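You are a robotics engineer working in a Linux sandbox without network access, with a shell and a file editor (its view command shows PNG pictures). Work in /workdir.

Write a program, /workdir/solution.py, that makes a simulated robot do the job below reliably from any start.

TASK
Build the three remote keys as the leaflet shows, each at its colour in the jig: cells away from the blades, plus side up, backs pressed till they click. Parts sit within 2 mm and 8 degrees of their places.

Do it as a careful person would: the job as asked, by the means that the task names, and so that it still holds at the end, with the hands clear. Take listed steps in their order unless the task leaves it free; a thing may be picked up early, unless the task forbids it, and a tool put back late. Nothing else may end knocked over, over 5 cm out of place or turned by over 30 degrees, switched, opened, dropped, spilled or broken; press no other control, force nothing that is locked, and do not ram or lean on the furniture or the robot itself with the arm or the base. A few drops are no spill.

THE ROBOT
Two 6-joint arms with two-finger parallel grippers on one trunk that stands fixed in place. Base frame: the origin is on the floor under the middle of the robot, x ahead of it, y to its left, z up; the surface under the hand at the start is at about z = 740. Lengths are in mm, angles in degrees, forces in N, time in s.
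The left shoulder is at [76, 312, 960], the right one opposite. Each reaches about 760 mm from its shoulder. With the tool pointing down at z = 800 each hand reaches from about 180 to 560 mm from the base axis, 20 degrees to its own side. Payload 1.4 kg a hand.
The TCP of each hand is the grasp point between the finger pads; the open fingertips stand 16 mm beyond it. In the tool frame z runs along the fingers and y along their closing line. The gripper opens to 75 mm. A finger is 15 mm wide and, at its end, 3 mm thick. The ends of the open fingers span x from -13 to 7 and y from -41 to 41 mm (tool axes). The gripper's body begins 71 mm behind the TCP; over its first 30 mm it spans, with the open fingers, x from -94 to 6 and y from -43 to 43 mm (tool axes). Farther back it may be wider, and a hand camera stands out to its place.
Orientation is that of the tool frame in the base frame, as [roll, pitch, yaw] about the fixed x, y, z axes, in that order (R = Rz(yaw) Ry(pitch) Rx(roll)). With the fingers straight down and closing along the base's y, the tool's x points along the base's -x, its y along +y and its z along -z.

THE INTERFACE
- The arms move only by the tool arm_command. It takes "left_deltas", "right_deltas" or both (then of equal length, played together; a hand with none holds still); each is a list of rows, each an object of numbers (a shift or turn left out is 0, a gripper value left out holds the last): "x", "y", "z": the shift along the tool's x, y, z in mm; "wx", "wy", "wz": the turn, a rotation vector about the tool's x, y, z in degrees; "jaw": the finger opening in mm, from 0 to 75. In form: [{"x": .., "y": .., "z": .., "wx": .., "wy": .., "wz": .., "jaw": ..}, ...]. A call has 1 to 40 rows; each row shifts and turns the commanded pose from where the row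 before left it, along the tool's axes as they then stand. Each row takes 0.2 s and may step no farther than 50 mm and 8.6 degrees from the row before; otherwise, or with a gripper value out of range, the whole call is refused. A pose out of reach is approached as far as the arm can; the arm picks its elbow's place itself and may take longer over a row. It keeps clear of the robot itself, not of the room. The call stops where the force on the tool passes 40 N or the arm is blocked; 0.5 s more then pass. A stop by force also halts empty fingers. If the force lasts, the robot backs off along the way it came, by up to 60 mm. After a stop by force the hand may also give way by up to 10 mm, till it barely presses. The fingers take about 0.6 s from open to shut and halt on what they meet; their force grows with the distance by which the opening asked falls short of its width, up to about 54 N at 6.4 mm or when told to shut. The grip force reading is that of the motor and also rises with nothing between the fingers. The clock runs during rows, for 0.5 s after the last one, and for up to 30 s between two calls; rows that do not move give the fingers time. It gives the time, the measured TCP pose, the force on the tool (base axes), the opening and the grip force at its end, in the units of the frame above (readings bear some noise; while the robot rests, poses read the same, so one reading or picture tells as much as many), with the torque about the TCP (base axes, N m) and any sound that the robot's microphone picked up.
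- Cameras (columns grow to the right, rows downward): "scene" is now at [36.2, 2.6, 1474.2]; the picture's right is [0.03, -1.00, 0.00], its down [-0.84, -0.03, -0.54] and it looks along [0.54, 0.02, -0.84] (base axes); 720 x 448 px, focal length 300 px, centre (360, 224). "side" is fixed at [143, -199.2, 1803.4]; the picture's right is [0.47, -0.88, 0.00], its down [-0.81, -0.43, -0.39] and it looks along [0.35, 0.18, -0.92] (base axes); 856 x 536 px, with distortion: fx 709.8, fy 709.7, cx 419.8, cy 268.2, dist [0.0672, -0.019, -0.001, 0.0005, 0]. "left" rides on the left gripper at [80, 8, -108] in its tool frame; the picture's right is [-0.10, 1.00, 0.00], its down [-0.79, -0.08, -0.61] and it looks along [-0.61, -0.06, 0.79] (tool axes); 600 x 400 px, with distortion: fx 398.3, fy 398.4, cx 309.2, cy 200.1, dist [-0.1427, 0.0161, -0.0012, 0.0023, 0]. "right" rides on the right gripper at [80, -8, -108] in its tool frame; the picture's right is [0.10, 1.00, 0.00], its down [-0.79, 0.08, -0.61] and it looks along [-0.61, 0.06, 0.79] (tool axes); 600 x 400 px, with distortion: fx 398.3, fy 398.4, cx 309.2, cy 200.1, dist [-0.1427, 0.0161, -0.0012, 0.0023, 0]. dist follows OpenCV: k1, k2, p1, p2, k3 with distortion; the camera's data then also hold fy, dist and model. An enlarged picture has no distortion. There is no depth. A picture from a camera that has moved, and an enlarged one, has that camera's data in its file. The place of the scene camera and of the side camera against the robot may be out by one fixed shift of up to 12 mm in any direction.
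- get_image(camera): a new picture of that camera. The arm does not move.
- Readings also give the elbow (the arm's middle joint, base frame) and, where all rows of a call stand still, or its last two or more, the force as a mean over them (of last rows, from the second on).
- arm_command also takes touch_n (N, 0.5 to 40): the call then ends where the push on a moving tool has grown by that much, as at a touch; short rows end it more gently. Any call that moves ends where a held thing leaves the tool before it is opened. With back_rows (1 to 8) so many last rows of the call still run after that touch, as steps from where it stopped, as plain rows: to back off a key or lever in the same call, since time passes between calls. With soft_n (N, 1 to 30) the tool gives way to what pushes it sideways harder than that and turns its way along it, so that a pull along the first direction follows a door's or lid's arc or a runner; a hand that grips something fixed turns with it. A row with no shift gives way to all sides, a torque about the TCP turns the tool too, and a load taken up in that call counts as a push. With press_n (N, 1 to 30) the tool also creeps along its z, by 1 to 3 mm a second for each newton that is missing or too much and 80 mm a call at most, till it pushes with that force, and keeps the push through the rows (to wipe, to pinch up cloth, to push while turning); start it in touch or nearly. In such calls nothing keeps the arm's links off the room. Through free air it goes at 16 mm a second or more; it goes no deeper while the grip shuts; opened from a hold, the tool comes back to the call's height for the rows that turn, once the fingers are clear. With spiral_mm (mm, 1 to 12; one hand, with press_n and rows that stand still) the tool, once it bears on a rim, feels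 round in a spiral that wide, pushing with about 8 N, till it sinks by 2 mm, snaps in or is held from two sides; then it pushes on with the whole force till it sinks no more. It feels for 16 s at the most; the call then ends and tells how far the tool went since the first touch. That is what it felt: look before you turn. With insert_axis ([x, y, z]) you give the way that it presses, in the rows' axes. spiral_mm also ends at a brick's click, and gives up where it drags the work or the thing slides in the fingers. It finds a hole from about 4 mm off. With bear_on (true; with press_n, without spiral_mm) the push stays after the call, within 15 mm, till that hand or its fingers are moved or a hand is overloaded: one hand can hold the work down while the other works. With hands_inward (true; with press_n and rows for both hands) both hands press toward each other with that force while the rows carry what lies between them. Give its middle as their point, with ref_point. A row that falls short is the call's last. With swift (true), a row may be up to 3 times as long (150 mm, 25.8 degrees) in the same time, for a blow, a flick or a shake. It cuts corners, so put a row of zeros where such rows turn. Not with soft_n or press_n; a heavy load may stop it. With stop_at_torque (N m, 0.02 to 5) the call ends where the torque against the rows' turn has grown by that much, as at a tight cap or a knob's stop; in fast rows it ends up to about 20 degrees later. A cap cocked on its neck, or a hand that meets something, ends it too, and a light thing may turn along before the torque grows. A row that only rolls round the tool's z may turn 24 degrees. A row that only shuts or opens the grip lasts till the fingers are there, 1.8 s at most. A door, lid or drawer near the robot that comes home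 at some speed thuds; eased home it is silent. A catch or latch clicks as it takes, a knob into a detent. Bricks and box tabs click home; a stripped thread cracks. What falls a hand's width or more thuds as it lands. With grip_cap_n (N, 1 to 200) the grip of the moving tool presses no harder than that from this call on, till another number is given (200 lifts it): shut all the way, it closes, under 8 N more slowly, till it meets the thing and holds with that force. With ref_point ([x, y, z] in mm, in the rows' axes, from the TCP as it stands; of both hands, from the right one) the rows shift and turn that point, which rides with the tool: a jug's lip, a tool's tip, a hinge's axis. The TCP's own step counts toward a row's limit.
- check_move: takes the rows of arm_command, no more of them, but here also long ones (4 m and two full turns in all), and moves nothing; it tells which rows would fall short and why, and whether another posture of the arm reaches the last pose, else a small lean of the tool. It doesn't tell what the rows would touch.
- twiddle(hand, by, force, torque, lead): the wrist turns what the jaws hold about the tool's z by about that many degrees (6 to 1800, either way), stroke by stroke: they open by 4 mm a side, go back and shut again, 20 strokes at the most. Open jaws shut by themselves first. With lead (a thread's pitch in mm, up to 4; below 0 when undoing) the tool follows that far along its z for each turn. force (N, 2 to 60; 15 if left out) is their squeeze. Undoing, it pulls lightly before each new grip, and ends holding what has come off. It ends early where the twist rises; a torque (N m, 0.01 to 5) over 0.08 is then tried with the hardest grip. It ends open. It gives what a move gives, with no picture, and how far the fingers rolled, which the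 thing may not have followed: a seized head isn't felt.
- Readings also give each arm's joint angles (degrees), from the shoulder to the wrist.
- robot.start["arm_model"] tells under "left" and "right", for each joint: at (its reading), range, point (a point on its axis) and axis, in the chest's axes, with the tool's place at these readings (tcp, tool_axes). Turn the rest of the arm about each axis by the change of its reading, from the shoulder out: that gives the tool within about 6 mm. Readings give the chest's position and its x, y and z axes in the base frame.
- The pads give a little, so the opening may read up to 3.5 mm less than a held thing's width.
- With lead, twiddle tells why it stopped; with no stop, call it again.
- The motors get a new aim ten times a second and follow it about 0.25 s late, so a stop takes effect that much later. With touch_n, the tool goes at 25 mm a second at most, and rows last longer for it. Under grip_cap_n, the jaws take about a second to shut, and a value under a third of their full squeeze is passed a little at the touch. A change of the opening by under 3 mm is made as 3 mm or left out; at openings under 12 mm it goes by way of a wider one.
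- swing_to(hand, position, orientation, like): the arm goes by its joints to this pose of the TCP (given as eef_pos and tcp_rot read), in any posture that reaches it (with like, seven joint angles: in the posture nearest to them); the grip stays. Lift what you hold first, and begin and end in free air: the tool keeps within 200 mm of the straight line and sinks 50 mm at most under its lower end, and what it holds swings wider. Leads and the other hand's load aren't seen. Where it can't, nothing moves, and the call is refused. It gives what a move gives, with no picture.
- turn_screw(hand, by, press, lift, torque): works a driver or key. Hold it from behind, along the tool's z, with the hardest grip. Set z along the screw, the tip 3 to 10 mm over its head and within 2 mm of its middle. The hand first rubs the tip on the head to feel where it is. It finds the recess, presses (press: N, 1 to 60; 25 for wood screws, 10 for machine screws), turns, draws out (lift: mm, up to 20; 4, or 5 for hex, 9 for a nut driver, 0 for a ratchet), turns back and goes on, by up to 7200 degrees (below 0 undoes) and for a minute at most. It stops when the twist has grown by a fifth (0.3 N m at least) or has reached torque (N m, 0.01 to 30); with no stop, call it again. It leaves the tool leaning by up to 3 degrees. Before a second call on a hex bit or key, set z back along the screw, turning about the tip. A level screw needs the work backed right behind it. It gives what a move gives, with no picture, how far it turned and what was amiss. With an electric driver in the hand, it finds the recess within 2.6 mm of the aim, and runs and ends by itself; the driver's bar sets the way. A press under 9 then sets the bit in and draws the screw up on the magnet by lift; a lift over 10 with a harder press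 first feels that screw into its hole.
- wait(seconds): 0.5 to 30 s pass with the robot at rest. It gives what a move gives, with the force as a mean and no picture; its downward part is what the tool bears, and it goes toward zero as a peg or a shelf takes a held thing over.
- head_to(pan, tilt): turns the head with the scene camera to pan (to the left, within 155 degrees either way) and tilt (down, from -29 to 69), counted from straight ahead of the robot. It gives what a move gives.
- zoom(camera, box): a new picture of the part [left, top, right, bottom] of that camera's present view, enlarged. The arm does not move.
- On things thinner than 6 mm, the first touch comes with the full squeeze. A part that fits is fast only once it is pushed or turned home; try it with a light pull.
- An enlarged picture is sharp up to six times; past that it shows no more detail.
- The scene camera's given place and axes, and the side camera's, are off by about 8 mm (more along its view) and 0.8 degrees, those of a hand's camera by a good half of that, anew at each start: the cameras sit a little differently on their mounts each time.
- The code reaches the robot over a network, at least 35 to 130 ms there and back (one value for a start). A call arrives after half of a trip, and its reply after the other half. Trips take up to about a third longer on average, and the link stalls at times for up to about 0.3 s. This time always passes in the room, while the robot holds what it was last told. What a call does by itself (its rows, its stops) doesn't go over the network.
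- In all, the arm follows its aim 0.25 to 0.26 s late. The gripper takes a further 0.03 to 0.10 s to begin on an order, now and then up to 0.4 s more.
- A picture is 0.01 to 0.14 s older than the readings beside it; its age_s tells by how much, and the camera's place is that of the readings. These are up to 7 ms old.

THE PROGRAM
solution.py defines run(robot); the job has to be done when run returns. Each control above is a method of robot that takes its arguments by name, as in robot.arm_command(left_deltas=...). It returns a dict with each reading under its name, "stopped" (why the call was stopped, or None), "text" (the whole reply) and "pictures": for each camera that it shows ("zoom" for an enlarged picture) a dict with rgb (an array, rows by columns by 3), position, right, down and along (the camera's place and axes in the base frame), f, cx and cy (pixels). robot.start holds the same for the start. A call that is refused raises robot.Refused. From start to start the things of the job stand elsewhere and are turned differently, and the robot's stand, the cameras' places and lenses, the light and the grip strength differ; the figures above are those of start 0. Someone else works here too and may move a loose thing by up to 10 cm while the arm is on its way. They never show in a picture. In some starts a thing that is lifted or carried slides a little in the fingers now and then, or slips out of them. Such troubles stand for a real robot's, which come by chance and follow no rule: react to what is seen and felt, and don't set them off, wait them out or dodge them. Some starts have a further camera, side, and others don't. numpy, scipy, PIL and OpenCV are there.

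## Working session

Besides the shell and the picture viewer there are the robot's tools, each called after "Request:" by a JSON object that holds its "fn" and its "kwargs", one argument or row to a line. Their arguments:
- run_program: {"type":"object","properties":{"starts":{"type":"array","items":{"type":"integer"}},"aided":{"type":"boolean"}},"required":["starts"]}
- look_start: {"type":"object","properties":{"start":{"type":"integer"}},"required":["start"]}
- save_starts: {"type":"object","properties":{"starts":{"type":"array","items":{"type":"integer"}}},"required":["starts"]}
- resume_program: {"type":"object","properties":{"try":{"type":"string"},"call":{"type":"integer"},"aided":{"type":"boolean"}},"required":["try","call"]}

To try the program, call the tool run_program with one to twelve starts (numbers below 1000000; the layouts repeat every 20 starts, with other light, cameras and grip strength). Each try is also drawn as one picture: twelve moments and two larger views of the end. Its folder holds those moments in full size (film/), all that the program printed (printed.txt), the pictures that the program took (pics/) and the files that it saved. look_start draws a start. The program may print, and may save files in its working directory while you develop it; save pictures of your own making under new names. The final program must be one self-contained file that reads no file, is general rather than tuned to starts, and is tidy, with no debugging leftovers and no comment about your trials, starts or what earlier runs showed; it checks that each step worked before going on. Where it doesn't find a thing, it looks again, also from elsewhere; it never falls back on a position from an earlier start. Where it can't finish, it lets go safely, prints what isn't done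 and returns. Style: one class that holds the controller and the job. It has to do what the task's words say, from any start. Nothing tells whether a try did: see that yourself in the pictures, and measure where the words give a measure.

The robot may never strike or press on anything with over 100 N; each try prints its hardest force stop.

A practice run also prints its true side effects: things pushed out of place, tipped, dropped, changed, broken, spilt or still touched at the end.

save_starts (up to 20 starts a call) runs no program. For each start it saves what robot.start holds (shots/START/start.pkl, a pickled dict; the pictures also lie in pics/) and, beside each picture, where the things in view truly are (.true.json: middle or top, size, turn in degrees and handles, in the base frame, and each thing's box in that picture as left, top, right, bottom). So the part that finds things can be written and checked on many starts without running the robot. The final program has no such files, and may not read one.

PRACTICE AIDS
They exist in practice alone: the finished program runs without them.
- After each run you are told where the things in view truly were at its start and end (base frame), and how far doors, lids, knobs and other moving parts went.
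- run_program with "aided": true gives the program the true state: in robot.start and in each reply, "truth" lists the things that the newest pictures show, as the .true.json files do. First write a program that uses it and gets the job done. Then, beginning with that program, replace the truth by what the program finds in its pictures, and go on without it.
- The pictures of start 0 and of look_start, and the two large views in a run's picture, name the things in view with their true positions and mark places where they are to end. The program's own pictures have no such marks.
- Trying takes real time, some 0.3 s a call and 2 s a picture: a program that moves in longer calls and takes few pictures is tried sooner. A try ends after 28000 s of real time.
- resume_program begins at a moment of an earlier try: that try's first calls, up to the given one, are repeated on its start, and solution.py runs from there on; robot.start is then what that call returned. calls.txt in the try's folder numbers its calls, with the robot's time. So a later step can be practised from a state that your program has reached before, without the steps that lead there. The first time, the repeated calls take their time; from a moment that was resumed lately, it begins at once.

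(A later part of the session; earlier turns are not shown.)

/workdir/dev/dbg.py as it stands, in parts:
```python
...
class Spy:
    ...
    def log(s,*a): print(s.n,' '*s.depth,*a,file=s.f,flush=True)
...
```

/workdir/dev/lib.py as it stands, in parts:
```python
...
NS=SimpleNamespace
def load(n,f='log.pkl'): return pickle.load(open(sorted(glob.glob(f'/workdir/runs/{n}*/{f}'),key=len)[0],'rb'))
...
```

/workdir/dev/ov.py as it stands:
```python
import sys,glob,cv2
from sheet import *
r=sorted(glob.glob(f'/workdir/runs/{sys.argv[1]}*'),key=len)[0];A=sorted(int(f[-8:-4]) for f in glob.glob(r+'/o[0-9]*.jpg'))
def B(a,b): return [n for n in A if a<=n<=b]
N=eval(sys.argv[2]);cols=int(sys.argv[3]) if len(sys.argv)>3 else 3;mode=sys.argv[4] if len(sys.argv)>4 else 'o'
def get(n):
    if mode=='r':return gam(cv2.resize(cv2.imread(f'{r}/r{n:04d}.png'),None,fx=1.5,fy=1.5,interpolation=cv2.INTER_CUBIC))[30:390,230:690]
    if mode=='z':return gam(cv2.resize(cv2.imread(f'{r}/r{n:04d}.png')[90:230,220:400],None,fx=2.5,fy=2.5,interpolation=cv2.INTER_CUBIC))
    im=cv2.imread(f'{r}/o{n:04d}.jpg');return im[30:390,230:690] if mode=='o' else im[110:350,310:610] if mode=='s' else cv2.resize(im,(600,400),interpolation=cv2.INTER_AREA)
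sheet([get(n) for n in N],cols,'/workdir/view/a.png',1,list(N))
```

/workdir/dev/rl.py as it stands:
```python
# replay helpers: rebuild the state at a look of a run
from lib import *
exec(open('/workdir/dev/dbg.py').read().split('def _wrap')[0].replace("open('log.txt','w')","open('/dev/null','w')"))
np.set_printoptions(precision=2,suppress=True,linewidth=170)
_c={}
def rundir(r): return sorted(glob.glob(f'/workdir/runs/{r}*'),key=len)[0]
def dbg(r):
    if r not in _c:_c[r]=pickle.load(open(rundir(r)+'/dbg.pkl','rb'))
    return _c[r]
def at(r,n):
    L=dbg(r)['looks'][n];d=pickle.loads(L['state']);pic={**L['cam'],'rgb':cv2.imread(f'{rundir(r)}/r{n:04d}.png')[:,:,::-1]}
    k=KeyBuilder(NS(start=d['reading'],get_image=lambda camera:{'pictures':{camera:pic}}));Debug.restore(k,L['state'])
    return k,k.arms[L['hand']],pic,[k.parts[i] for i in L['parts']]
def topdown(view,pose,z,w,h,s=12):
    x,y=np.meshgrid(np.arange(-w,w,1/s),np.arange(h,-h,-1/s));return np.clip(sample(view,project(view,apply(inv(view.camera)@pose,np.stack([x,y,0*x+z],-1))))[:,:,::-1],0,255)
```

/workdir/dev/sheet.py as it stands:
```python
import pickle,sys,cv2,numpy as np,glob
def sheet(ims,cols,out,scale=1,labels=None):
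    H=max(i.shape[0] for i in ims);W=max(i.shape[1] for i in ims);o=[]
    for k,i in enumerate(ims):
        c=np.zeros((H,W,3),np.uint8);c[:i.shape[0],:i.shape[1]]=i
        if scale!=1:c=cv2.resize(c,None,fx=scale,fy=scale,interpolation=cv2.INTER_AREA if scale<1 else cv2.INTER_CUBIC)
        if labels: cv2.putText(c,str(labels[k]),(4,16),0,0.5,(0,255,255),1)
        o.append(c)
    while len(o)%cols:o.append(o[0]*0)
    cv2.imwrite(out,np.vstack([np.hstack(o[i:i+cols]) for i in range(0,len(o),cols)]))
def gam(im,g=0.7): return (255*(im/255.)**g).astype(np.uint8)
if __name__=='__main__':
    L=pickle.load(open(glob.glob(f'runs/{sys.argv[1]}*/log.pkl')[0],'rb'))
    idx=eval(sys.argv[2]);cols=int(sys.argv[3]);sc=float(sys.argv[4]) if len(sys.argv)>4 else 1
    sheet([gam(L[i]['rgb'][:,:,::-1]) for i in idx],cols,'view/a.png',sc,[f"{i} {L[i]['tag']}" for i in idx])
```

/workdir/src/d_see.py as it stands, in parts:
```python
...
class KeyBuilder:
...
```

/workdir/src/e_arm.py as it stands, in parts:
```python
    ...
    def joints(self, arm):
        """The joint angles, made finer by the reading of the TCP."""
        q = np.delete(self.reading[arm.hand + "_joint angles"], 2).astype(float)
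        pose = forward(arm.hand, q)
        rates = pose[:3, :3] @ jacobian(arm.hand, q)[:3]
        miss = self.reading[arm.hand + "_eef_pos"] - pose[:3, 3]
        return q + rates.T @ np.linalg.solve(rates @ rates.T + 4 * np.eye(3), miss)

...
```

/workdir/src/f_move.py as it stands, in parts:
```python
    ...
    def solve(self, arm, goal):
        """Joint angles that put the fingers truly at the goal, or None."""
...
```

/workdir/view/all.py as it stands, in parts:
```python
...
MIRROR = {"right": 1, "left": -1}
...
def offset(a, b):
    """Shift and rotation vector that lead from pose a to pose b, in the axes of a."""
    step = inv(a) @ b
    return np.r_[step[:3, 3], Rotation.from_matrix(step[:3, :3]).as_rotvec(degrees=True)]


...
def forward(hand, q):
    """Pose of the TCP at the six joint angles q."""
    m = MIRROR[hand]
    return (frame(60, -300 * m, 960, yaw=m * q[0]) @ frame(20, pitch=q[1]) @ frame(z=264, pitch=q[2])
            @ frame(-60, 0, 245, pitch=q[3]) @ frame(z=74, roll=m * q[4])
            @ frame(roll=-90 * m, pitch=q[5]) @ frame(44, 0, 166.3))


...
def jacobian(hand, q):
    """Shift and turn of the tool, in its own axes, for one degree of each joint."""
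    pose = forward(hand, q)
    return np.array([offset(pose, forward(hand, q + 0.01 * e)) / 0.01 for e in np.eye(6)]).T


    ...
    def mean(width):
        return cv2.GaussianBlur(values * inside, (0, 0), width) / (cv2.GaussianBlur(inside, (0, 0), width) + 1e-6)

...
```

```bash
cd /workdir; for s in 15 17 0 8; do echo == $s; grep -h 'SEATED\|TROUBLE\|SET_DOWN\|STOPPED\|SOUND' runs/016_start$s/log.txt | grep -v 'TROUBLE fit_part' | head -22 | cut -c1-130; done
```

```text
== 15
47   SEATED? shell [0.4 -0.5 -0.0 -0.1 0.0] flat [0.4 -0.5] 0.92 0.92
80   SEATED? shell [-0.6 0.3 -0.0 -0.0 0.0] flat [-0.6 0.3] 0.97 0.97
118   SEATED? shell [-0.2 0.1 -0.0 -0.1 0.0] flat [-0.2 0.1] 0.96 0.96
132   SET_DOWN right 
150    TROUBLE pick a board is not where it was
166   SET_DOWN right 
188    TROUBLE pick a board is not where it was
207   SET_DOWN right 
225    TROUBLE pick a board is not where it was
239    TROUBLE pick a board is not where it was
253    TROUBLE pick a board is not where it was
267    TROUBLE pick a board is not where it was
281    TROUBLE pick a board is not where it was
297    TROUBLE pick a board is not where it was
311    TROUBLE pick a board is not where it was
325    TROUBLE pick a board is not where it was
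339    TROUBLE pick a board is not where it was
353    TROUBLE pick a board is not where it was
== 17
56   SEATED? shell [-0.4 -0.0 -0.0 -0.2 0.0] flat [-0.4 -0.0] 0.96 0.96
74   SET_DOWN left 
116   SEATED? shell [-0.7 0.4 -0.0 0.1 0.0] flat [-0.7 0.3] 0.96 0.96
128   SET_DOWN left 
160   SEATED? shell [-0.7 0.1 -0.0 -0.2 0.0] flat [-0.6 0.1] 0.94 0.94
176   SET_DOWN right 
187    TROUBLE pick a board is not where it was
218   SEATED? board [3.4 2.4 -3.0 0.8 0.0] flat [0.4 0.5] 0.71 0.64
306   SEATED? board [-0.2 0.5 -0.8 -0.5 0.6] flat [-0.5 0.2] 0.70 0.74
364   SEATED? board [1.2 1.1 -1.3 -0.3 0.6] flat [0.1 0.4] 0.80 0.84
423   SEATED? board [-0.6 -0.7 0.4 0.1 0.5] flat [-0.6 -0.5] 0.91 0.91
458   SEATED? cell [-1.1 0.3 1.8 0.0 12.2] flat [-0.5 -0.1] 0.62 1.00
470    TROUBLE pick a cell is not where it was
542   SEATED? cell [-0.6 0.8 2.8 -0.2 0.5] flat [1.1 -0.5] 0.79 1.00
558   SET_DOWN left 
592   SET_DOWN left 
626   SET_DOWN left 
656   SET_DOWN left 
719    TROUBLE pick a cell has left the fingers
735   SET_DOWN left 
769    TROUBLE pick a cell has left the fingers
890   SEATED? cell [1.7 -0.7 -1.3 -0.5 1.3] flat [1.9 -0.2] 0.74 0.99
== 0
44   SEATED? shell [0.0 0.4 -0.0 -0.1 0.0] flat [0.0 0.4] 0.93 0.93
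59   SET_DOWN left 
98    STOPPED stopped in row 1 (right hand): the held thing left the tool; the commanded pose is now the measured one
100    TROUBLE insert stopped in row 1 (right hand): the held thing left the tool; the commanded pose is now the measured one
== 8
45   SEATED? shell [-0.1 -0.1 -0.0 -0.1 0.0] flat [-0.1 -0.1] 0.95 0.95
82   SEATED? shell [-0.8 0.6 -0.0 0.0 0.0] flat [-0.7 0.6] 0.97 0.97
113   SEATED? shell [-0.0 0.0 -0.0 0.2 0.0] flat [-0.0 0.0] 0.99 0.99
130   SET_DOWN right 
253   SEATED? board [0.0 0.3 1.0 -0.5 0.5] flat [0.4 -0.1] 0.82 0.83
281   SEATED? board [-0.3 0.7 -0.6 -0.1 0.4] flat [-0.7 0.2] 0.87 0.92
320   SEATED? board [0.4 1.0 0.5 -0.0 0.4] flat [0.6 0.8] 0.94 0.95
493   SEATED? cell [0.6 -0.5 3.0 -0.0 2.8] flat [-0.1 0.0] 0.29 0.85
508   SET_DOWN left 
556   SEATED? cell [-0.1 -0.4 3.0 -0.1 2.2] flat [1.1 -0.9] 0.84 0.80
582   SET_DOWN left 
614   SET_DOWN left 
657   SET_DOWN left 
687   SET_DOWN left 
714   SET_DOWN left 
757   SET_DOWN left 
810   SET_DOWN left 
855   SET_DOWN left 
896   SET_DOWN left 
928   SET_DOWN left 
```

```bash
cd /workdir && cat > dev/lg <<'E'
#!/bin/bash
# lg RUN FROM TO [grep]
awk -v a=$2 -v b=$3 '$1+0>=a && $1+0<=b' /workdir/runs/$1*/log.txt | grep "${4:-.}" | sed 's/  */ /g; s/-0\.0 /0 /g; s/ 0\.0 / 0 /g' | cut -c1-170
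E
chmod +x dev/lg; dev/lg 016_start15 118 166 'plan\|look\|jaw'| cut -c1-130; cd dev; python3 ov.py 016_start15 "B(132,150)[-3:]+A[-3:]" 3 o
```

```text
118 look l cam 0.85/559/1 jump 1.2 0.1 shell 0.96 [467.8 -46.7 752.0 0 0.0 0.3]F
118 plan 70 right turn None tool [434.3 -280.9 774.9 0 0 0.2] w 24.8 0.4s
118 plan 70 right turn None tool [433.8 -217.0 774.9 0 0 15.3] w 24.8 0.4s
118 plan 70 right turn None tool [433.4 -153.0 774.9 0 0 15.2] w 24.8 0.5s
118 plan 70 right turn None tool [434.3 -280.9 774.9 0 0 0.2] w 24.8 0.4s
121 look r cam 0.84/555/1 jump 2.6 0.5 board 0.92 [449.2 -280.7 755.0 0 0 0.3]F
123 look r cam 0.87/489/1 jump 0.7 0.1 board 0.88 [449.2 -280.7 755.0 0 0 0.4]F
126 look r cam 0.75/439/1 jump 0.2 0.2 board 0.76 [449.2 -280.6 755.0 0 0.0 0.4]F
129 look r cam 0.72/415/1 jump 0.5 0.1 board 0.67 [449.2 -280.7 755.0 0 0.0 0.4]F
130 jaw 21.8 24.1 21.3
132 look r cam 0.84/443/1 jump 1.2 0.2 held 0.74 [14.8 0 -19.5 -0.1 0.4 0.1] at [449.4 -280.9 790.7 -0.1 -0.1 0.4]
134 look r cam 0.89/220/1 jump 2.8 0.2 held 0.65 [14.8 0 -19.5 -0.1 0.4 0.1] at [336.5 50.0 788.0 0.6 0.1 0.6]
137 look r cam 0.94/34/1 jump 1.1 0.2 held 0.62 [14.8 0 -19.5 0 0.4 0.2] at [331.8 47.5 749.3 -0.2 0.4 0.3]
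141 jaw 32.8 32.8 0.1
143 look r cam 0.87/245/1 jump 0.8 0.2 board 0.77 [331.8 47.6 740.0 0 0 1.9]F
143 plan 2 left turn 0 tool [316.8 47.1 759.9 0 0 -28.1] w 24.8 0.4s
146 look l cam 0.88/434/1 jump 1.0 0.2 board 0.79 [331.9 47.6 740.0 0 0.0 1.9]F
148 look l cam 0.76/225/1 jump 1.0 0.2 board 0.60 [331.7 47.4 740.0 0 0.0 1.9]F
150 look l cam 0.69/192/2 jump 0.1 0.1 board LOST
150 plan 71 right turn None tool [433.8 -217.0 774.9 0 0 15.3] w 24.8 0.4s
150 plan 70 right turn None tool [433.4 -153.0 774.9 0 0 15.2] w 24.8 0.5s
150 plan 70 right turn None tool [433.4 -153.0 774.9 0 0 15.2] w 24.8 0.5s
154 look r cam 0.91/743/1 jump 1.8 0.5 board 0.90 [448.4 -152.9 755.0 0 0 0.4]F
156 look r cam 0.88/652/1 jump 1.3 0.3 board 0.84 [448.4 -153.0 755.0 0 0 0.4]F
160 look r cam 0.86/607/1 jump 0.6 0.1 board 0.77 [448.4 -153.0 755.0 0 0.0 0.5]F
163 look r cam 0.83/537/1 jump 1.0 0.2 board 0.68 [448.3 -152.9 755.0 0 0.0 0.4]F
164 jaw 21.8 23.5 15.5
166 look r cam 0.91/647/1 jump 1.1 0.1 held 0.60 [13.4 -3.8 -20.5 0 0.4 -14.7] at [448.2 -154.6 790.4 0.2 -0.1 0.8]
```

View /workdir/view/a.png

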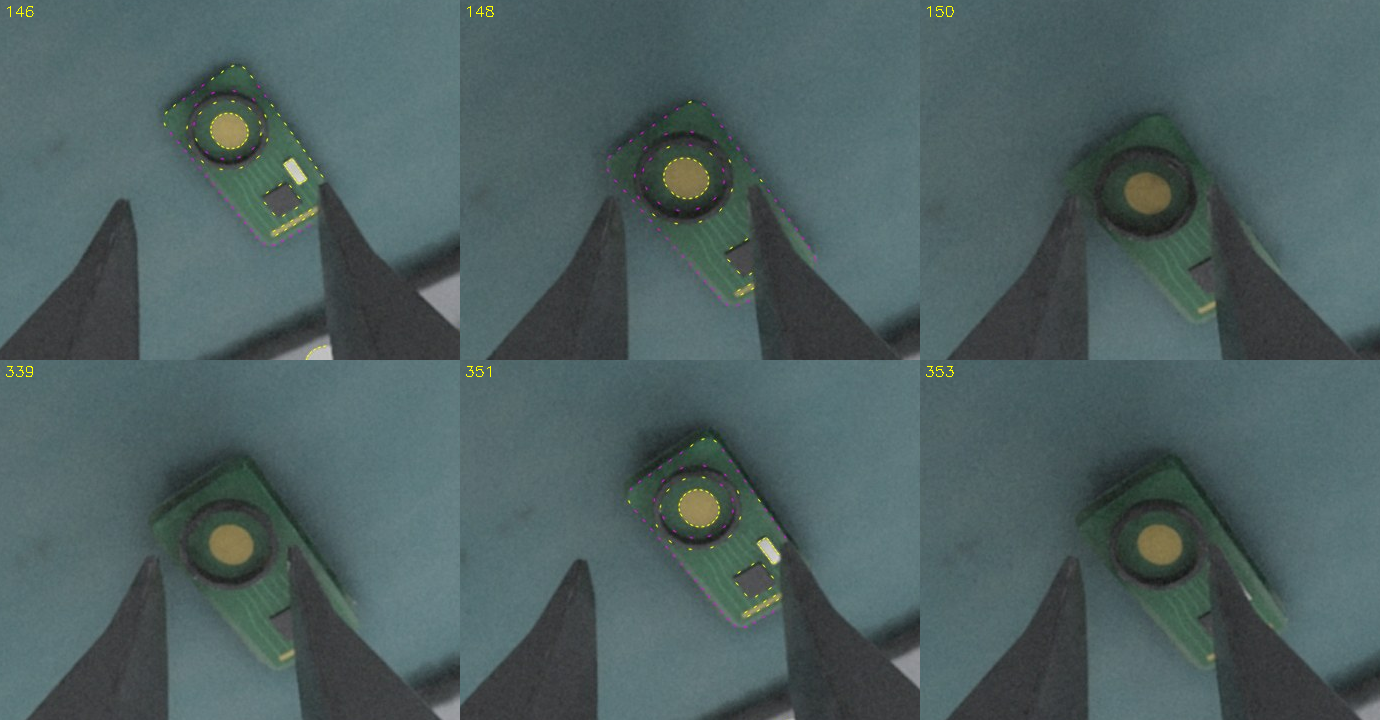

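```bash
cd /workdir && dev/lg 016_start0 66 100 | cut -c1-150; cd dev; python3 ov.py 016_start0 "A[-8:]" 4 s
```

```text
69 servo 6 left [0.4 -0.4 1.7 -0.1 -0.1 0.1] F [3.6 -2.4 4.8]
69 LET_GO left 8
70 jaw 46.0 46.2 0.1
72 look l cam 0.79/165/1 jump 1.3 0.3 shell 0.95 [331.9 -63.1 740.0 0 0 5.4]F
72 PICK shell1 
72 plan 33 right turn 0 tool [333.8 -62.9 759.7 0 -10.0 5.4] w 38 0.0s
75 look r cam 0.85/517/1 jump 2.5 0.6 shell 0.98 [331.8 -63.0 740.0 0 0 5.3]F
77 look r cam 0.94/250/1 jump 0.6 0.1 shell 0.96 [331.8 -63.1 740.0 0 0 5.3]F
78 servo 1 left [-0.8 0.1 0.2 -0.2 0 -0.1] F [-0.6 -0.1 2.6]
79 look r cam 0.94/219/1 jump 0.3 0.1 shell 0.95 [331.8 -63.0 740.0 0 0 5.3]F
80 servo 1 left [-1.2 -0.3 0.2 -0.4 0 -0.1] F [0.6 -0.1 1.3]
81 look r cam 0.92/193/1 jump 0.3 0.1 shell 0.92 [331.7 -63.1 740.0 0 0 5.4]F
81 servo 0 left [-0.8 -0.1 0.4 -0.4 0 -0.1] F [0.6 -0.1 1.3]
82 jaw 35.0 37.1 15.4
84 look r cam 0.81/327/1 jump 1.4 0.3 held 0.83 [-4.5 0 -19.5 0.3 9.9 0.1] at [327.6 -65.0 790.4 0.2 -0.3 5.5]
85 INSERT right white 0
86 look r cam 0.93/448/1 jump 2.2 0.3 held 0.74 [-4.5 0 -19.4 0.2 10.0 0.0] at [488.1 -71.6 795.5 0.1 -0.1 5.3]
88 look r cam 0.90/446/1 jump 0.6 0.2 held 0.82 [-4.5 0 -19.4 0.2 10.0 -0.0] at [493.5 -71.6 766.2 0.1 -0.3 5.4]
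98 STOPPED stopped in row 1 (right hand): the held thing left the tool; the commanded pose is now the measured one
100 TROUBLE insert stopped in row 1 (right hand): the held thing left the tool; the commanded pose is now the measured one
100 TROUBLE fit_part stopped in row 1 (right hand): the held thing left the tool; the commanded pose is now the measured one
100 RECOVER
100 FIT_PART shell white
100 SURVEY 
```

View /workdir/view/a.png

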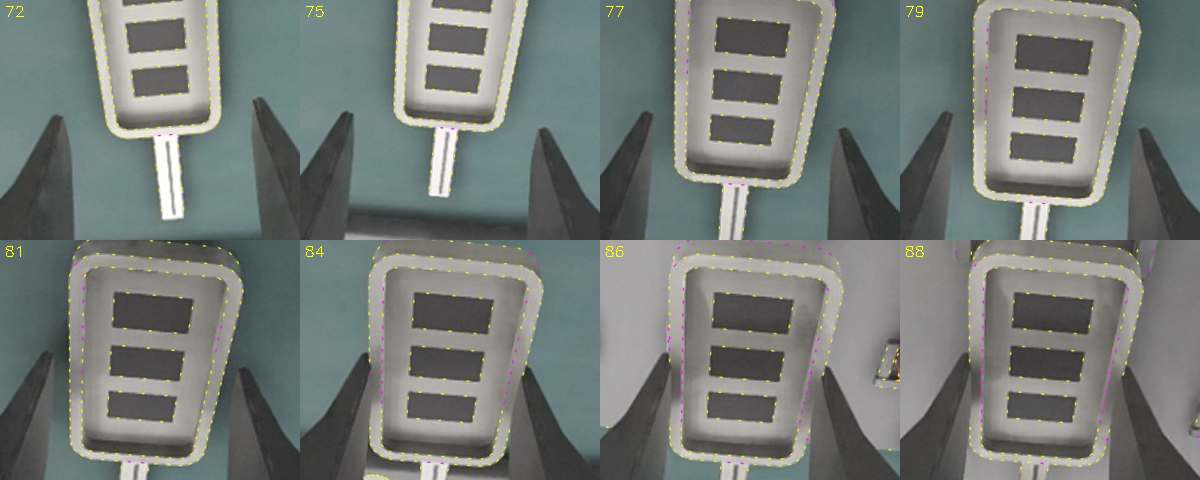

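```bash
cd /workdir/dev && export OMP_NUM_THREADS=1 && cat > x.py <<'E'
from rl import *
for n,r,a in dbg('016_start0')['calls']:
    if 94<=n<=102: q=np.delete(r['right_joint angles'],2);print(n,r['time'],r['right_eef_pos'],r['right_opening'],r['right_gripper_force'],r['right_ft_force'],a['right']-q,r.get('heard'))
E
python3 x.py; ls ../runs/016_start0/pics | head -80 | tr '\n' ' '; ls ../runs/016_start0/pics | wc -l; du -sh ../runs; df -h /workdir | tail -1
```

```text
94 101.8 [478.8, -48.8, 776.4] 37.1 15.3 [-1.3, -0.7, -0.9] [-0.18  0.46 -1.18  1.09 -0.1  -0.25] None
95 102.6 [478.7, -48.9, 776.5] 37.1 15.0 [-2.1, -0.9, -1.7] [-0.18  0.46 -1.33  1.24 -0.1  -0.25] None
96 103.4 [478.7, -48.9, 776.4] 37.1 16.0 [-1.8, -0.2, -1.4] [-0.18  0.45 -1.48  1.39 -0.1  -0.25] None
97 104.2 [477.9, -49.0, 777.7] 37.1 15.5 [-8.4, -4.7, 0.0] [-0.18  0.45 -1.23  0.94 -0.2  -0.25] None
98 105.7 [479.5, -46.9, 780.8] 34.3 0.4 [0.9, 0.4, -0.2] [-0.33  0.95 -0.18  0.01  0.1  -0.25] None
99 107.3 [470.5, -51.9, 817.0] 34.3 0.1 [-0.4, -0.7, -1.7] [-0.33  4.95  0.92 -6.29  0.2  -0.25] None
100 108.2 [469.8, -52.2, 816.5] 34.3 0.1 [2.7, 1.3, 0.5] [-0.06 -0.07  0.03 -0.09 -0.01  0.  ] None
101 111.6 [238.9, -402.2, 965.2] 34.3 0.2 [1.7, -0.8, 1.8] [-0.29 -0.38  0.49  0.54 -0.6  -0.72] None
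000_left.json 000_left.png 000_right.json 000_right.png 000_scene.json 000_scene.png 000_side.json 000_side.png 005_zoom.json 005_zoom.png 006_zoom.json 006_zoom.png 007_zoom.json 007_zoom.png 008_zoom.json 008_zoom.png 009_zoom.json 009_zoom.png 010_zoom.json 010_zoom.png 011_zoom.json 011_zoom.png 012_zoom.json 012_zoom.png 015_right.json 015_right.png 019_left.json 019_left.png 021_left.json 021_left.png 024_left.json 024_left.png 026_left.json 026_left.png 028_left.json 028_left.png 032_left.json 032_left.png 034_left.json 034_left.png 036_left.json 036_left.png 039_left.json 039_left.png 044_left.json 044_left.png 048_left.json 048_left.png 051_left.json 051_left.png 054_left.json 054_left.png 056_left.json 056_left.png 058_left.json 058_left.png 065_left.json 065_left.png 069_left.json 069_left.png 071_left.json 071_left.png 073_left.json 073_left.png 084_left.json 084_left.png 088_right.json 088_right.png 091_right.json 091_right.png 093_right.json 093_right.png 095_right.json 095_right.png 099_right.json 099_right.png 101_right.json 101_right.png 103_right.json 103_right.png 240
914M	../runs
/dev/vda        252G  2.4G   79G   3% /
```

```bash
cd /workdir && dev/lg 016_start17 436 470 'plan\|look\|jaw' | cut -c1-140; dev/lg 016_start17 520 545 'plan\|look\|jaw' | cut -c1-140; cd dev; python3 ov.py 016_start17 "B(450,470)[-7:]+B(520,542)[-3:]" 5 s
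```

```text
437 look l cam 0.88/128/1 jump 1.0 0.2 held 0.92 [-1.8 -0.1 -16.2 3.2 6.9 35.3] at [561.5 285.9 791.5 -5.0 -4.8 33.7]
439 look l cam 0.87/786/1 jump 0.9 0.2 held 0.86 [-1.9 0 -16.2 3.2 6.9 35.3] at [472.7 50.0 795.3 0.3 0.5 2.6]
441 look l cam 0.84/643/1 jump 0.5 0.1 held 0.80 [-1.9 -0.1 -16.2 3.2 6.7 35.2] at [473.2 49.4 766.9 0.5 0.7 2.5]
455 look l cam 0.81/649/1 jump 0.3 0.1 held 0.85 [-1.9 -0.1 -16.2 3.2 6.7 35.2] at [476.3 47.5 762.7 0.1 0.1 2.1]
456 jaw 23.0 23.0 0.0
458 look l cam 0.85/771/1 jump 0.7 0.2 cell 1.00 [477.2 47.8 760.2 3.4 11.7 2.5]
458 plan 92 left turn None tool [477.2 47.4 777.5 1.3 -12.9 -8.3] w 20 0.4s
460 look l cam 0.82/1037/1 jump 1.7 0.3 cell 1.00 [477.9 47.4 759.3 3.1 11.5 2.5]
462 look l cam 0.81/893/1 jump 0.9 0.1 cell 0.99 [478.4 47.3 759.0 3.0 11.4 2.5]
467 look l cam 0.79/891/1 jump 1.2 0.2 cell 0.98 [478.6 47.3 758.9 2.7 11.6 2.5]
470 look l cam 0.79/829/1 jump 0.9 0.1 cell LOST
470 plan 56 left turn 315 tool [576.2 185.1 763.0 0 -20.0 -39.7] w 20 1.6s
470 plan 45 left turn 45 tool [573.2 222.4 772.0 0 -15.0 -4.3] w 20 1.9s
470 plan 45 left turn 45 tool [573.2 222.4 772.0 0 -15.0 -4.3] w 20 1.9s
526 look l cam 0.80/831/1 jump 0.6 0.2 held 0.85 [-3.1 -0.1 -16.9 15.1 2.5 80.4] at [478.7 47.6 762.7 -0.5 0 48.5]
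535 look l cam 0.79/769/1 jump 1.8 0.2 held 0.81 [-3.1 -0.1 -16.9 14.9 2.4 80.4] at [480.1 47.7 763.1 -0.4 -0.2 47.5]
539 look l cam 0.81/787/1 jump 0.5 0 held 0.88 [-3.1 -0.1 -16.9 14.8 2.3 80.4] at [478.5 46.9 762.5 -0.4 -0.3 47.5]
540 jaw 23.0 22.9 0.2
542 look l cam 0.83/1068/1 jump 1.5 0.2 cell 1.00 [478.5 47.0 761.2 0 0.5 47.5]
542 plan 81 left turn None tool [477.5 47.9 778.1 -0.5 -9.9 -32.4] w 20 0.5s
544 look l cam 0.86/711/1 jump 0.9 0.3 cell 1.00 [478.7 46.9 760.9 -0.3 0.6 47.5]
```

View /workdir/view/a.png

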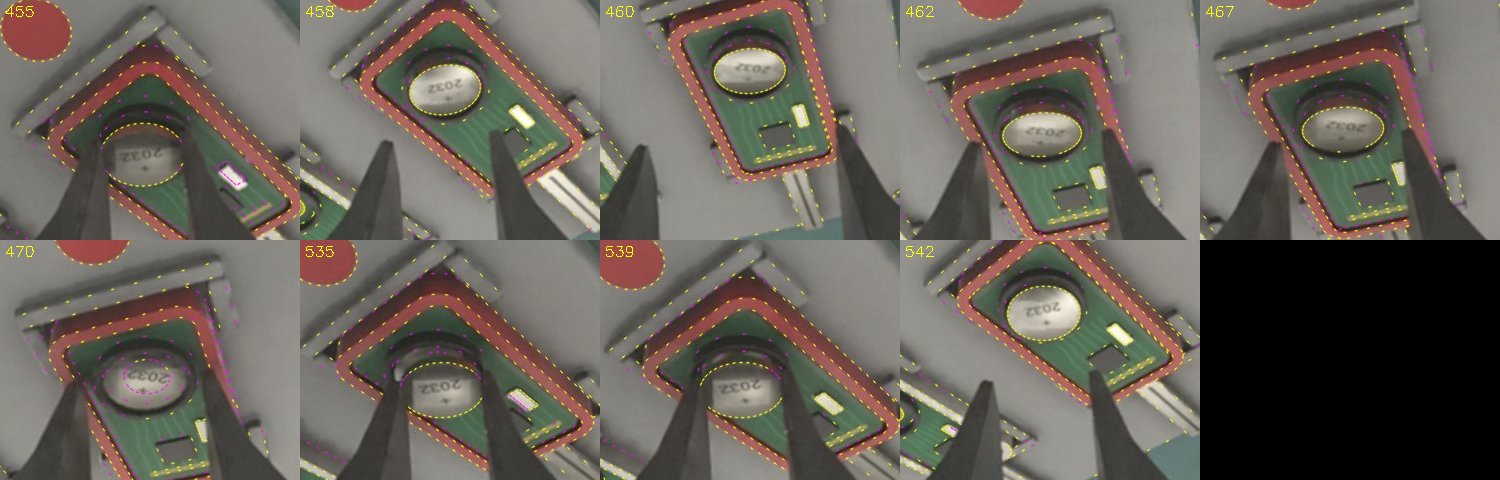

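```bash
cd /workdir/dev && cat e5.py | cut -c1-220 | head -30; echo ----; cat e6.py | cut -c1-220 | head -30
```

```text
def run(robot):
    b=B(robot);h='right';rec=[]
    T0=pose(down(0,15),[490,-70,840]);b.jgo(h,T0,jaw=40);q0=ik(h,T0)
    def call(rows):
        b.last=robot.arm_command(right_deltas=rows);rec.append(np.r_[b.qfine(h)-q0,b.meas(h)[:3,3]-T0[:3,3]])
    for i in range(20): call([{'x':0}])
    for i in range(20): call([{'x':0.001*(-1)**i}])
    for i in range(20): call([{'x':0.1*(-1)**i}])
    for i in range(20): call([{'x':0.1},{'x':-0.1}]*5)
    for i in range(20): call([{'x':0}]*10)
    for i in range(20): call([{'x':0.5*(-1)**i}])
    for i in range(20): call([{'z':0.5*(-1)**i}])
    for i in range(20): call([{'wz':0.3*(-1)**i}])
    for i in range(20): call([{'z':-10},{'z':-10},{'z':10},{'z':10}])
    for i in range(20): call([{'z':-10},{'z':-10}]+[{'z':1}]*20)
    pickle.dump(np.array(rec),open('out.pkl','wb'))
----
def run(robot):
    b=B(robot);h='right';rec=[]
    for jaw in (75,40,20,0):
        b.go(h,b.cmd[h],jaw=jaw,hold=4) if False else None
        b.last=robot.arm_command(right_deltas=[{'jaw':jaw}],left_deltas=[{'jaw':jaw}])
        b.pic(h,tag=f'jaw{jaw}');b.pic(h,[150,70,450,270],tag=f'jaw{jaw}');b.pic('left',tag=f'jaw{jaw}')
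    sp=b.pic('scene')
    c=np.array(sp['position'])
    P=np.array([400,-60,960.]);v=(P-c)/np.linalg.norm(P-c);t=np.degrees(np.arctan2(v[0],-v[2]))
    # tool z perpendicular to the line of sight
    for R,tag in ((down(0,t+60),'x'),(down(90,0,0)@np.eye(3),'y0'),(ry(-(t+60))@down(90,0),'y'),(ry(-(t+60))@down(45,0),'d')):
        T=pose(R,P)
        if ik(h,T) is None: print('no',tag);continue
        print(tag,ik(h,T))
        b.jgo(h,T,jaw=30);b.path(h,[T]*3);b.pic('scene',b.box(sp,P,6),tag=tag)
    # press on the table with shut fingers
    T=pose(down(0,10),[400,-150,800]);b.jgo(h,pose(down(0,10),[400,-150,900]),jaw=0);b.jgo(h,T)
    def note(): rec.append(np.r_[ik(h,b.cmd[h]),b.qfine(h),b.last['right_mean force'],b.last['right_wrist_torque'],b.meas(h)[:3,3]])
    for i in range(22):
        T=T.copy();T[2,3]-=4;b.path(h,[T]*4);note()
        if i%3==0: b.pic('side',b.box(robot.start['pictures']['side'],T[:3,3]*[1,1,0]+[0,0,740],6),tag='press')
    q=ik(h,T)
    for j in range(6):
        for a in (1,2,1,0,-1,-2,-1,0):
            b.path(h,[fk(h,q+a*np.eye(6)[j]*(0.4 if j<3 else 1))]*4);note()
    b.jgo(h,pose(down(0,10),[400,-150,850]))
    pickle.dump(np.array(rec),open('out.pkl','wb'));b.save()
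```

```bash
cd /workdir/dev && export OMP_NUM_THREADS=1 && cat > x.py <<'E'
from rl import *
for f in glob.glob('/workdir/runs/00*/out.pkl'):
    a=pickle.load(open(f,'rb'))
    if getattr(a,'shape',0)==(200,9): print(f);print(a[160:170]);print(a[180:190])
E
python3 x.py
```

```text
/workdir/runs/007_start1/out.pkl
[[-0.04 -0.36 -0.2   0.88 -0.23  0.05 -1.9  -0.5   3.6 ]
 [ 0.07 -0.4  -0.08  0.52 -0.23  0.05 -1.5   0.7   3.5 ]
 [ 0.06 -0.35 -0.06  0.51 -0.23  0.05 -1.6   0.6   3.  ]
 [-0.05 -0.45  0.02  0.6  -0.23  0.05 -1.6  -0.5   3.4 ]
 [ 0.03 -0.34 -0.68  0.79 -0.22  0.05  0.3   1.2   5.6 ]
 [ 0.04 -0.3  -0.69  0.51 -0.22  0.05  1.2   1.8   5.6 ]
 [-0.1  -0.32 -0.73  0.93 -0.21  0.04  0.4  -0.1   5.7 ]
 [ 0.01 -0.33 -0.75  1.31 -0.21  0.05 -1.3   0.1   5.7 ]
 [ 0.08 -0.35 -0.57  0.6  -0.24  0.15  0.3   1.9   5.3 ]
 [ 0.13 -0.32 -0.55  0.61 -0.22  0.15 -0.1   2.    4.9 ]]
[[ 0.04 -0.47 -0.66  0.92 -0.22  0.15 -0.2   1.1   6.6 ]
 [ 0.06 -0.54 -0.56  0.8  -0.23  0.15 -0.1   1.4   6.7 ]
 [ 0.05 -0.52 -0.34  1.02 -0.23  0.15 -1.9   0.4   5.5 ]
 [ 0.02 -0.54  0.03  0.8  -0.22  0.15 -2.5  -0.3   4.  ]
 [ 0.12 -0.49 -0.29  1.   -0.21  0.15 -2.3   0.7   5.1 ]
 [ 0.06 -0.53 -0.46  0.8  -0.23  0.15 -0.5   1.2   6.2 ]
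 [ 0.03 -0.54 -0.38  1.09 -0.22  0.15 -1.8   0.2   5.8 ]
 [ 0.08 -0.52 -0.45  0.91 -0.23  0.15 -1.1   1.1   6.  ]
 [ 0.04 -0.54 -0.65  0.92 -0.22  0.15 -0.1   1.2   7.1 ]
 [ 0.03 -0.54 -0.17  0.7  -0.22  0.15 -1.3   0.4   4.9 ]]
```

```bash
cd /workdir/dev && export OMP_NUM_THREADS=1 && cat > bl.py <<'E'
from rl import *
def series(r):
    d=dbg(r);out={}
    for h in MIRROR:
        Q=[];Ns=[];A=[];k=NS(reading=None)
        for n,rd,a in d['calls']:
            k.reading=rd;Q.append(KeyBuilder.joints(k,NS(hand=h)));Ns.append(n);A.append(a[h])
        L=[(np.searchsorted(Ns,n)-1,l['tool'],l['share'],n) for n,l in d['looks'].items() if l['hand']==h and l['share'] and l['share'][0]>.7 and l['share'][1]>200]
        out[h]=np.array(Q),np.array(A),L
    return out
def play(Q,b):
    S=np.zeros_like(Q)
    for i in range(1,len(Q)): S[i]=np.clip(S[i-1]+Q[i]-Q[i-1],-b,b)
    return S
if __name__=='__main__':
  for r in sys.argv[1:]:
    for h,(Q,A,L) in series(r).items():
        P=[(a[0],b[0],offset(forward(h,Q[b[0]]),b[1])-offset(forward(h,Q[a[0]]),a[1]),jacobian(h,Q[a[0]])) for a,b in zip(L,L[1:]) if abs(Q[a[0]]-Q[b[0]]).max()<6]
        if len(P)<15: continue
        I,J,E,JJ=map(np.array,zip(*P));W=np.array([1,1,1,3,3,3]);b=np.zeros(6)
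        def res(b): S=play(Q,b);return E+np.einsum('nij,nj->ni',JJ,S[J]-S[I])
        for it in range(2):
            for j in range(6):
                c=np.arange(0,.5,.02);b[j]=c[np.argmin([np.sqrt(((res(np.where(np.arange(6)==j,x,b))*W)**2).sum(1)).mean() for x in c])]
        print(r,h,len(P),'b',b,'\n   mad',abs(E).mean(0),'->',abs(res(b)).mean(0), 'joint',abs(np.linalg.solve(JJ,res(b)[...,None])[...,0]).mean(0))
E
python3 bl.py 016_start15 016_start17 016_start8
```

```text
016_start15 right 15 b [0.06 0.04 0.02 0.06 0.02 0.04] 
   mad [0.39 0.45 0.38 0.05 0.1  0.08] -> [0.27 0.31 0.16 0.05 0.07 0.08] joint [0.05 0.06 0.09 0.09 0.05 0.06]
016_start15 left 32 b [0.14 0.1  0.   0.02 0.14 0.06] 
   mad [0.53 0.51 0.48 0.09 0.08 0.08] -> [0.32 0.34 0.34 0.07 0.08 0.05] joint [0.05 0.07 0.1  0.1  0.06 0.05]
016_start17 right 52 b [0.12 0.04 0.02 0.02 0.04 0.02] 
   mad [0.31 0.53 0.36 0.06 0.05 0.08] -> [0.23 0.22 0.22 0.05 0.05 0.03] joint [0.03 0.05 0.09 0.09 0.05 0.04]
016_start17 left 101 b [0.18 0.06 0.   0.02 0.08 0.02] 
   mad [0.49 0.56 0.52 0.08 0.09 0.1 ] -> [0.36 0.32 0.34 0.06 0.07 0.05] joint [0.04 0.07 0.12 0.1  0.06 0.05]
016_start8 right 17 b [0.06 0.06 0.   0.04 0.04 0.02] 
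   mad [0.46 0.33 0.39 0.07 0.11 0.08] -> [0.26 0.2  0.22 0.04 0.09 0.05] joint [0.03 0.05 0.08 0.1  0.05 0.03]
016_start8 left 96 b [0.18 0.08 0.   0.06 0.08 0.02] 
   mad [0.6  0.65 0.61 0.07 0.13 0.12] -> [0.33 0.36 0.31 0.06 0.08 0.07] joint [0.05 0.07 0.09 0.08 0.06 0.06]
```

```bash
cd /workdir/dev && export OMP_NUM_THREADS=1 && cat > x.py <<'E'
from bl import *
from scipy.optimize import least_squares
for r in sys.argv[1:]:
    for h,(Q,A,L) in series(r).items():
        P=[(a[0],b[0],offset(forward(h,Q[b[0]]),b[1])-offset(forward(h,Q[a[0]]),a[1]),jacobian(h,Q[a[0]])) for a,b in zip(L,L[1:]) if abs(Q[a[0]]-Q[b[0]]).max()<6]
        if len(P)<30: continue
        I,J,E,JJ=map(np.array,zip(*P));W=np.array([1,1,1,3,3,3]);D=A-Q
        print(r,h,len(P),abs(E).mean(0))
        for nm,f,x0 in (('flex',lambda x:D*x,np.zeros(6)),('tanh',lambda x:np.tanh(D/np.array([.05,.3,.2,.2,.2,.2]))*x,np.zeros(6)),('play',lambda x:play(Q,abs(x)),np.ones(6)*.07),('both',lambda x:D*x[:6]+play(Q,abs(x[6:])),np.r_[np.zeros(6),np.ones(6)*.07])):
            def res(x): S=f(x);return E+np.einsum('nij,nj->ni',JJ,S[J]-S[I])
            s=least_squares(lambda x:(res(x)*W).ravel(),x0,loss='soft_l1',f_scale=.3,max_nfev=25);print('   ',nm,s.x,abs(res(s.x)).mean(0))
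E
python3 x.py 016_start15 016_start17 016_start8
```

```text
016_start15 left 32 [0.53 0.51 0.48 0.09 0.08 0.08]
    flex [ 0.09  0.09 -0.    0.03  0.15 -0.04] [0.42 0.52 0.33 0.07 0.07 0.07]
    tanh [ 0.01  0.1   0.    0.04  0.06 -0.03] [0.42 0.53 0.3  0.08 0.07 0.07]
    play [0.14 0.11 0.03 0.08 0.14 0.09] [0.33 0.33 0.31 0.07 0.09 0.05]
    both [-0.06  0.05  0.01  0.    0.16 -0.04  0.15  0.08  0.    0.05  0.07  0.11] [0.3  0.31 0.29 0.06 0.08 0.05]
016_start17 right 52 [0.31 0.53 0.36 0.06 0.05 0.08]
    flex [0.38 0.04 0.03 0.04 0.09 0.04] [0.2  0.37 0.22 0.05 0.05 0.07]
    tanh [0.1  0.05 0.02 0.02 0.04 0.01] [0.2  0.34 0.26 0.05 0.05 0.06]
    play [0.12 0.05 0.02 0.02 0.04 0.02] [0.22 0.22 0.22 0.05 0.05 0.03]
    both [-0.02  0.03  0.02  0.02  0.06  0.02  0.13 -0.02  0.02  0.01  0.04  0.02] [0.19 0.2  0.21 0.04 0.05 0.03]
016_start17 left 101 [0.49 0.56 0.52 0.08 0.09 0.1 ]
    flex [ 0.29  0.06  0.01  0.04  0.14 -0.01] [0.42 0.48 0.26 0.07 0.07 0.09]
    tanh [ 0.07  0.06  0.    0.04  0.05 -0.01] [0.43 0.52 0.31 0.07 0.07 0.09]
    play [0.14 0.06 0.01 0.03 0.08 0.03] [0.36 0.32 0.33 0.06 0.07 0.05]
    both [ 0.02  0.05  0.02  0.03  0.   -0.01  0.14  0.01 -0.    0.02  0.08  0.03] [0.34 0.32 0.27 0.06 0.07 0.05]
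016_start8 left 96 [0.6  0.65 0.61 0.07 0.13 0.12]
    flex [ 0.37  0.08 -0.    0.11  0.12  0.01] [0.39 0.59 0.29 0.05 0.08 0.1 ]
    tanh [ 0.08  0.09 -0.01  0.06  0.05 -0.  ] [0.4  0.58 0.28 0.06 0.08 0.1 ]
    play [ 0.15  0.09 -0.    0.06  0.06  0.03] [0.32 0.38 0.3  0.06 0.07 0.07]
    both [ 0.08  0.03 -0.01  0.02  0.09 -0.    0.12  0.07  0.    0.05  0.03  0.03] [0.31 0.41 0.29 0.05 0.07 0.08]
```

```bash
cd /workdir && dev/lg 016_start8 160 253 | cut -c1-150 | head -60
```

```text
160 INSERT left red 0
161 look l cam 0.89/556/1 jump 2.5 0.6 held 0.70 [11.1 10.7 -20.0 0.1 0.1 45.2] at [495.5 122.2 798.6 0 -1.0 -5.2]
163 look l cam 0.82/427/1 jump 1.1 0.3 held 0.76 [11.1 10.8 -20.0 0.1 0 45.4] at [492.1 123.7 768.3 0.4 0.3 -5.1]
166 servo 3 left [0 0.3 0.1 0.1 -0.1 0.1] F [-4.1 0.9 -0.4]
167 look l cam 0.83/412/1 jump 0.5 0 held 0.79 [11.1 10.8 -20.0 0.2 0 45.4] at [495.7 121.7 761.7 0.2 -0.1 -5.2]
175 servo 8 left [0.3 -0.4 0.2 0.1 0 -0.2] F [2.4 -1.2 0.0]
176 look l cam 0.84/413/1 jump 1.3 0.3 held 0.72 [11.1 10.8 -20.0 0.2 0 45.5] at [495.4 121.9 761.0 0 0.2 -5.2]
190 servo 14 left [0.5 0.2 0.3 -0.3 0.2 0.2] F [-2.1 1.1 0.3]
191 look l cam 0.82/421/1 jump 0.9 0.3 held 0.78 [11.1 10.8 -20.0 0.2 0 45.5] at [496.5 120.9 762.3 -0.2 0 -5.3]
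196 servo 5 left [0.5 0.6 -0.7 0.2 0 0.0] F [-7.3 3.4 0.7]
197 look l cam 0.84/420/1 jump 0.3 0.2 held 0.73 [11.1 10.8 -20.0 0.3 0 45.5] at [495.4 121.9 761.0 0.1 0.1 -5.0]
197 servo 0 left [0.2 0.6 -0.5 0.1 0.1 0.3] F [-7.3 3.4 0.7]
201 servo 4 left [1.6 0.3 1.6 -0.2 -0.2 0.2] F [2.6 -1.2 3.4]
202 look l cam 0.86/423/1 jump 0.7 0.2 held 0.76 [11.2 10.7 -19.9 0.4 -0.4 45.3] at [496.2 121.5 757.3 0 -0.6 -5.4]
206 servo 4 left [-0.7 -1.1 1.1 0.1 -0.2 -0.2] F [-5.9 3.5 2.9]
207 look l cam 0.83/407/1 jump 2.0 0.3 held 0.77 [11.2 10.8 -19.8 0.3 -0.7 45.3] at [496.3 121.4 757.4 0 -0.7 -5.3]
222 servo 15 left [1.3 -0.3 0 -0.2 -0.4 -0.3] F [5.8 -3.2 -0.8]
223 look l cam 0.84/409/1 jump 2.2 0.4 held 0.77 [11.1 10.8 -19.8 0.2 -0.8 45.3] at [495.1 121.3 759.6 -0.1 -0.1 -5.8]
234 servo 11 left [0.1 0.3 -1.0 0 0.1 -0.0] F [-1.3 0.6 0.8]
235 look l cam 0.81/406/1 jump 1.3 0.2 held 0.75 [11.1 10.8 -19.8 0.2 -0.8 45.4] at [495.0 121.1 761.5 -0.1 0 -5.3]
239 servo 4 left [-0.1 -0.4 0.3 0.1 0 -0.1] F [0.5 0.1 -0.1]
240 look l cam 0.84/405/1 jump 0.3 0.1 held 0.76 [11.1 10.8 -19.8 0.2 -0.8 45.4] at [494.7 121.5 761.6 0 0 -5.2]
240 servo 0 left [0 -0.2 0.1 0 0 -0.0] F [0.5 0.1 -0.1]
244 servo 4 left [0.6 0 1.0 0 -0.1 0.0] F [1.6 -0.4 1.7]
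245 look l cam 0.85/408/1 jump 0.5 0 held 0.69 [11.1 10.8 -19.8 0 -0.9 45.5] at [495.3 121.3 757.0 -0.2 -0.2 -5.1]
249 servo 4 left [0.6 -1.3 0.5 -0.2 -0.2 -0.1] F [2.4 -0.5 -0.7]
250 look l cam 0.86/424/1 jump 0.7 0.1 held 0.74 [11.2 10.7 -19.8 0.1 -0.9 45.5] at [495.5 121.1 755.9 -0.1 -0.3 -5.2]
250 LET_GO left 
251 jaw 26.3 26.5 0.0
253 look l cam 0.87/511/1 jump 0.9 0.1 board 0.83 [494.9 121.8 756.0 -0.2 0.5 -4.9]
253 SEATED? board [0.0 0.3 1.0 -0.5 0.5] flat [0.4 -0.1] 0.82 0.83
253 RECOVER
253 FIT_PART board white
253 plan 57 right turn 0 tool [423.7 -259.6 775.7 0 -20.0 39.7] w 24.8 0.4s
253 plan 55 right turn 0 tool [435.1 -132.2 775.7 0 -20.0 39.7] w 24.8 0.5s
253 PICK board5 
253 plan 55 right turn 0 tool [435.1 -132.2 775.7 0 -20.0 39.7] w 24.8 0.5s
```

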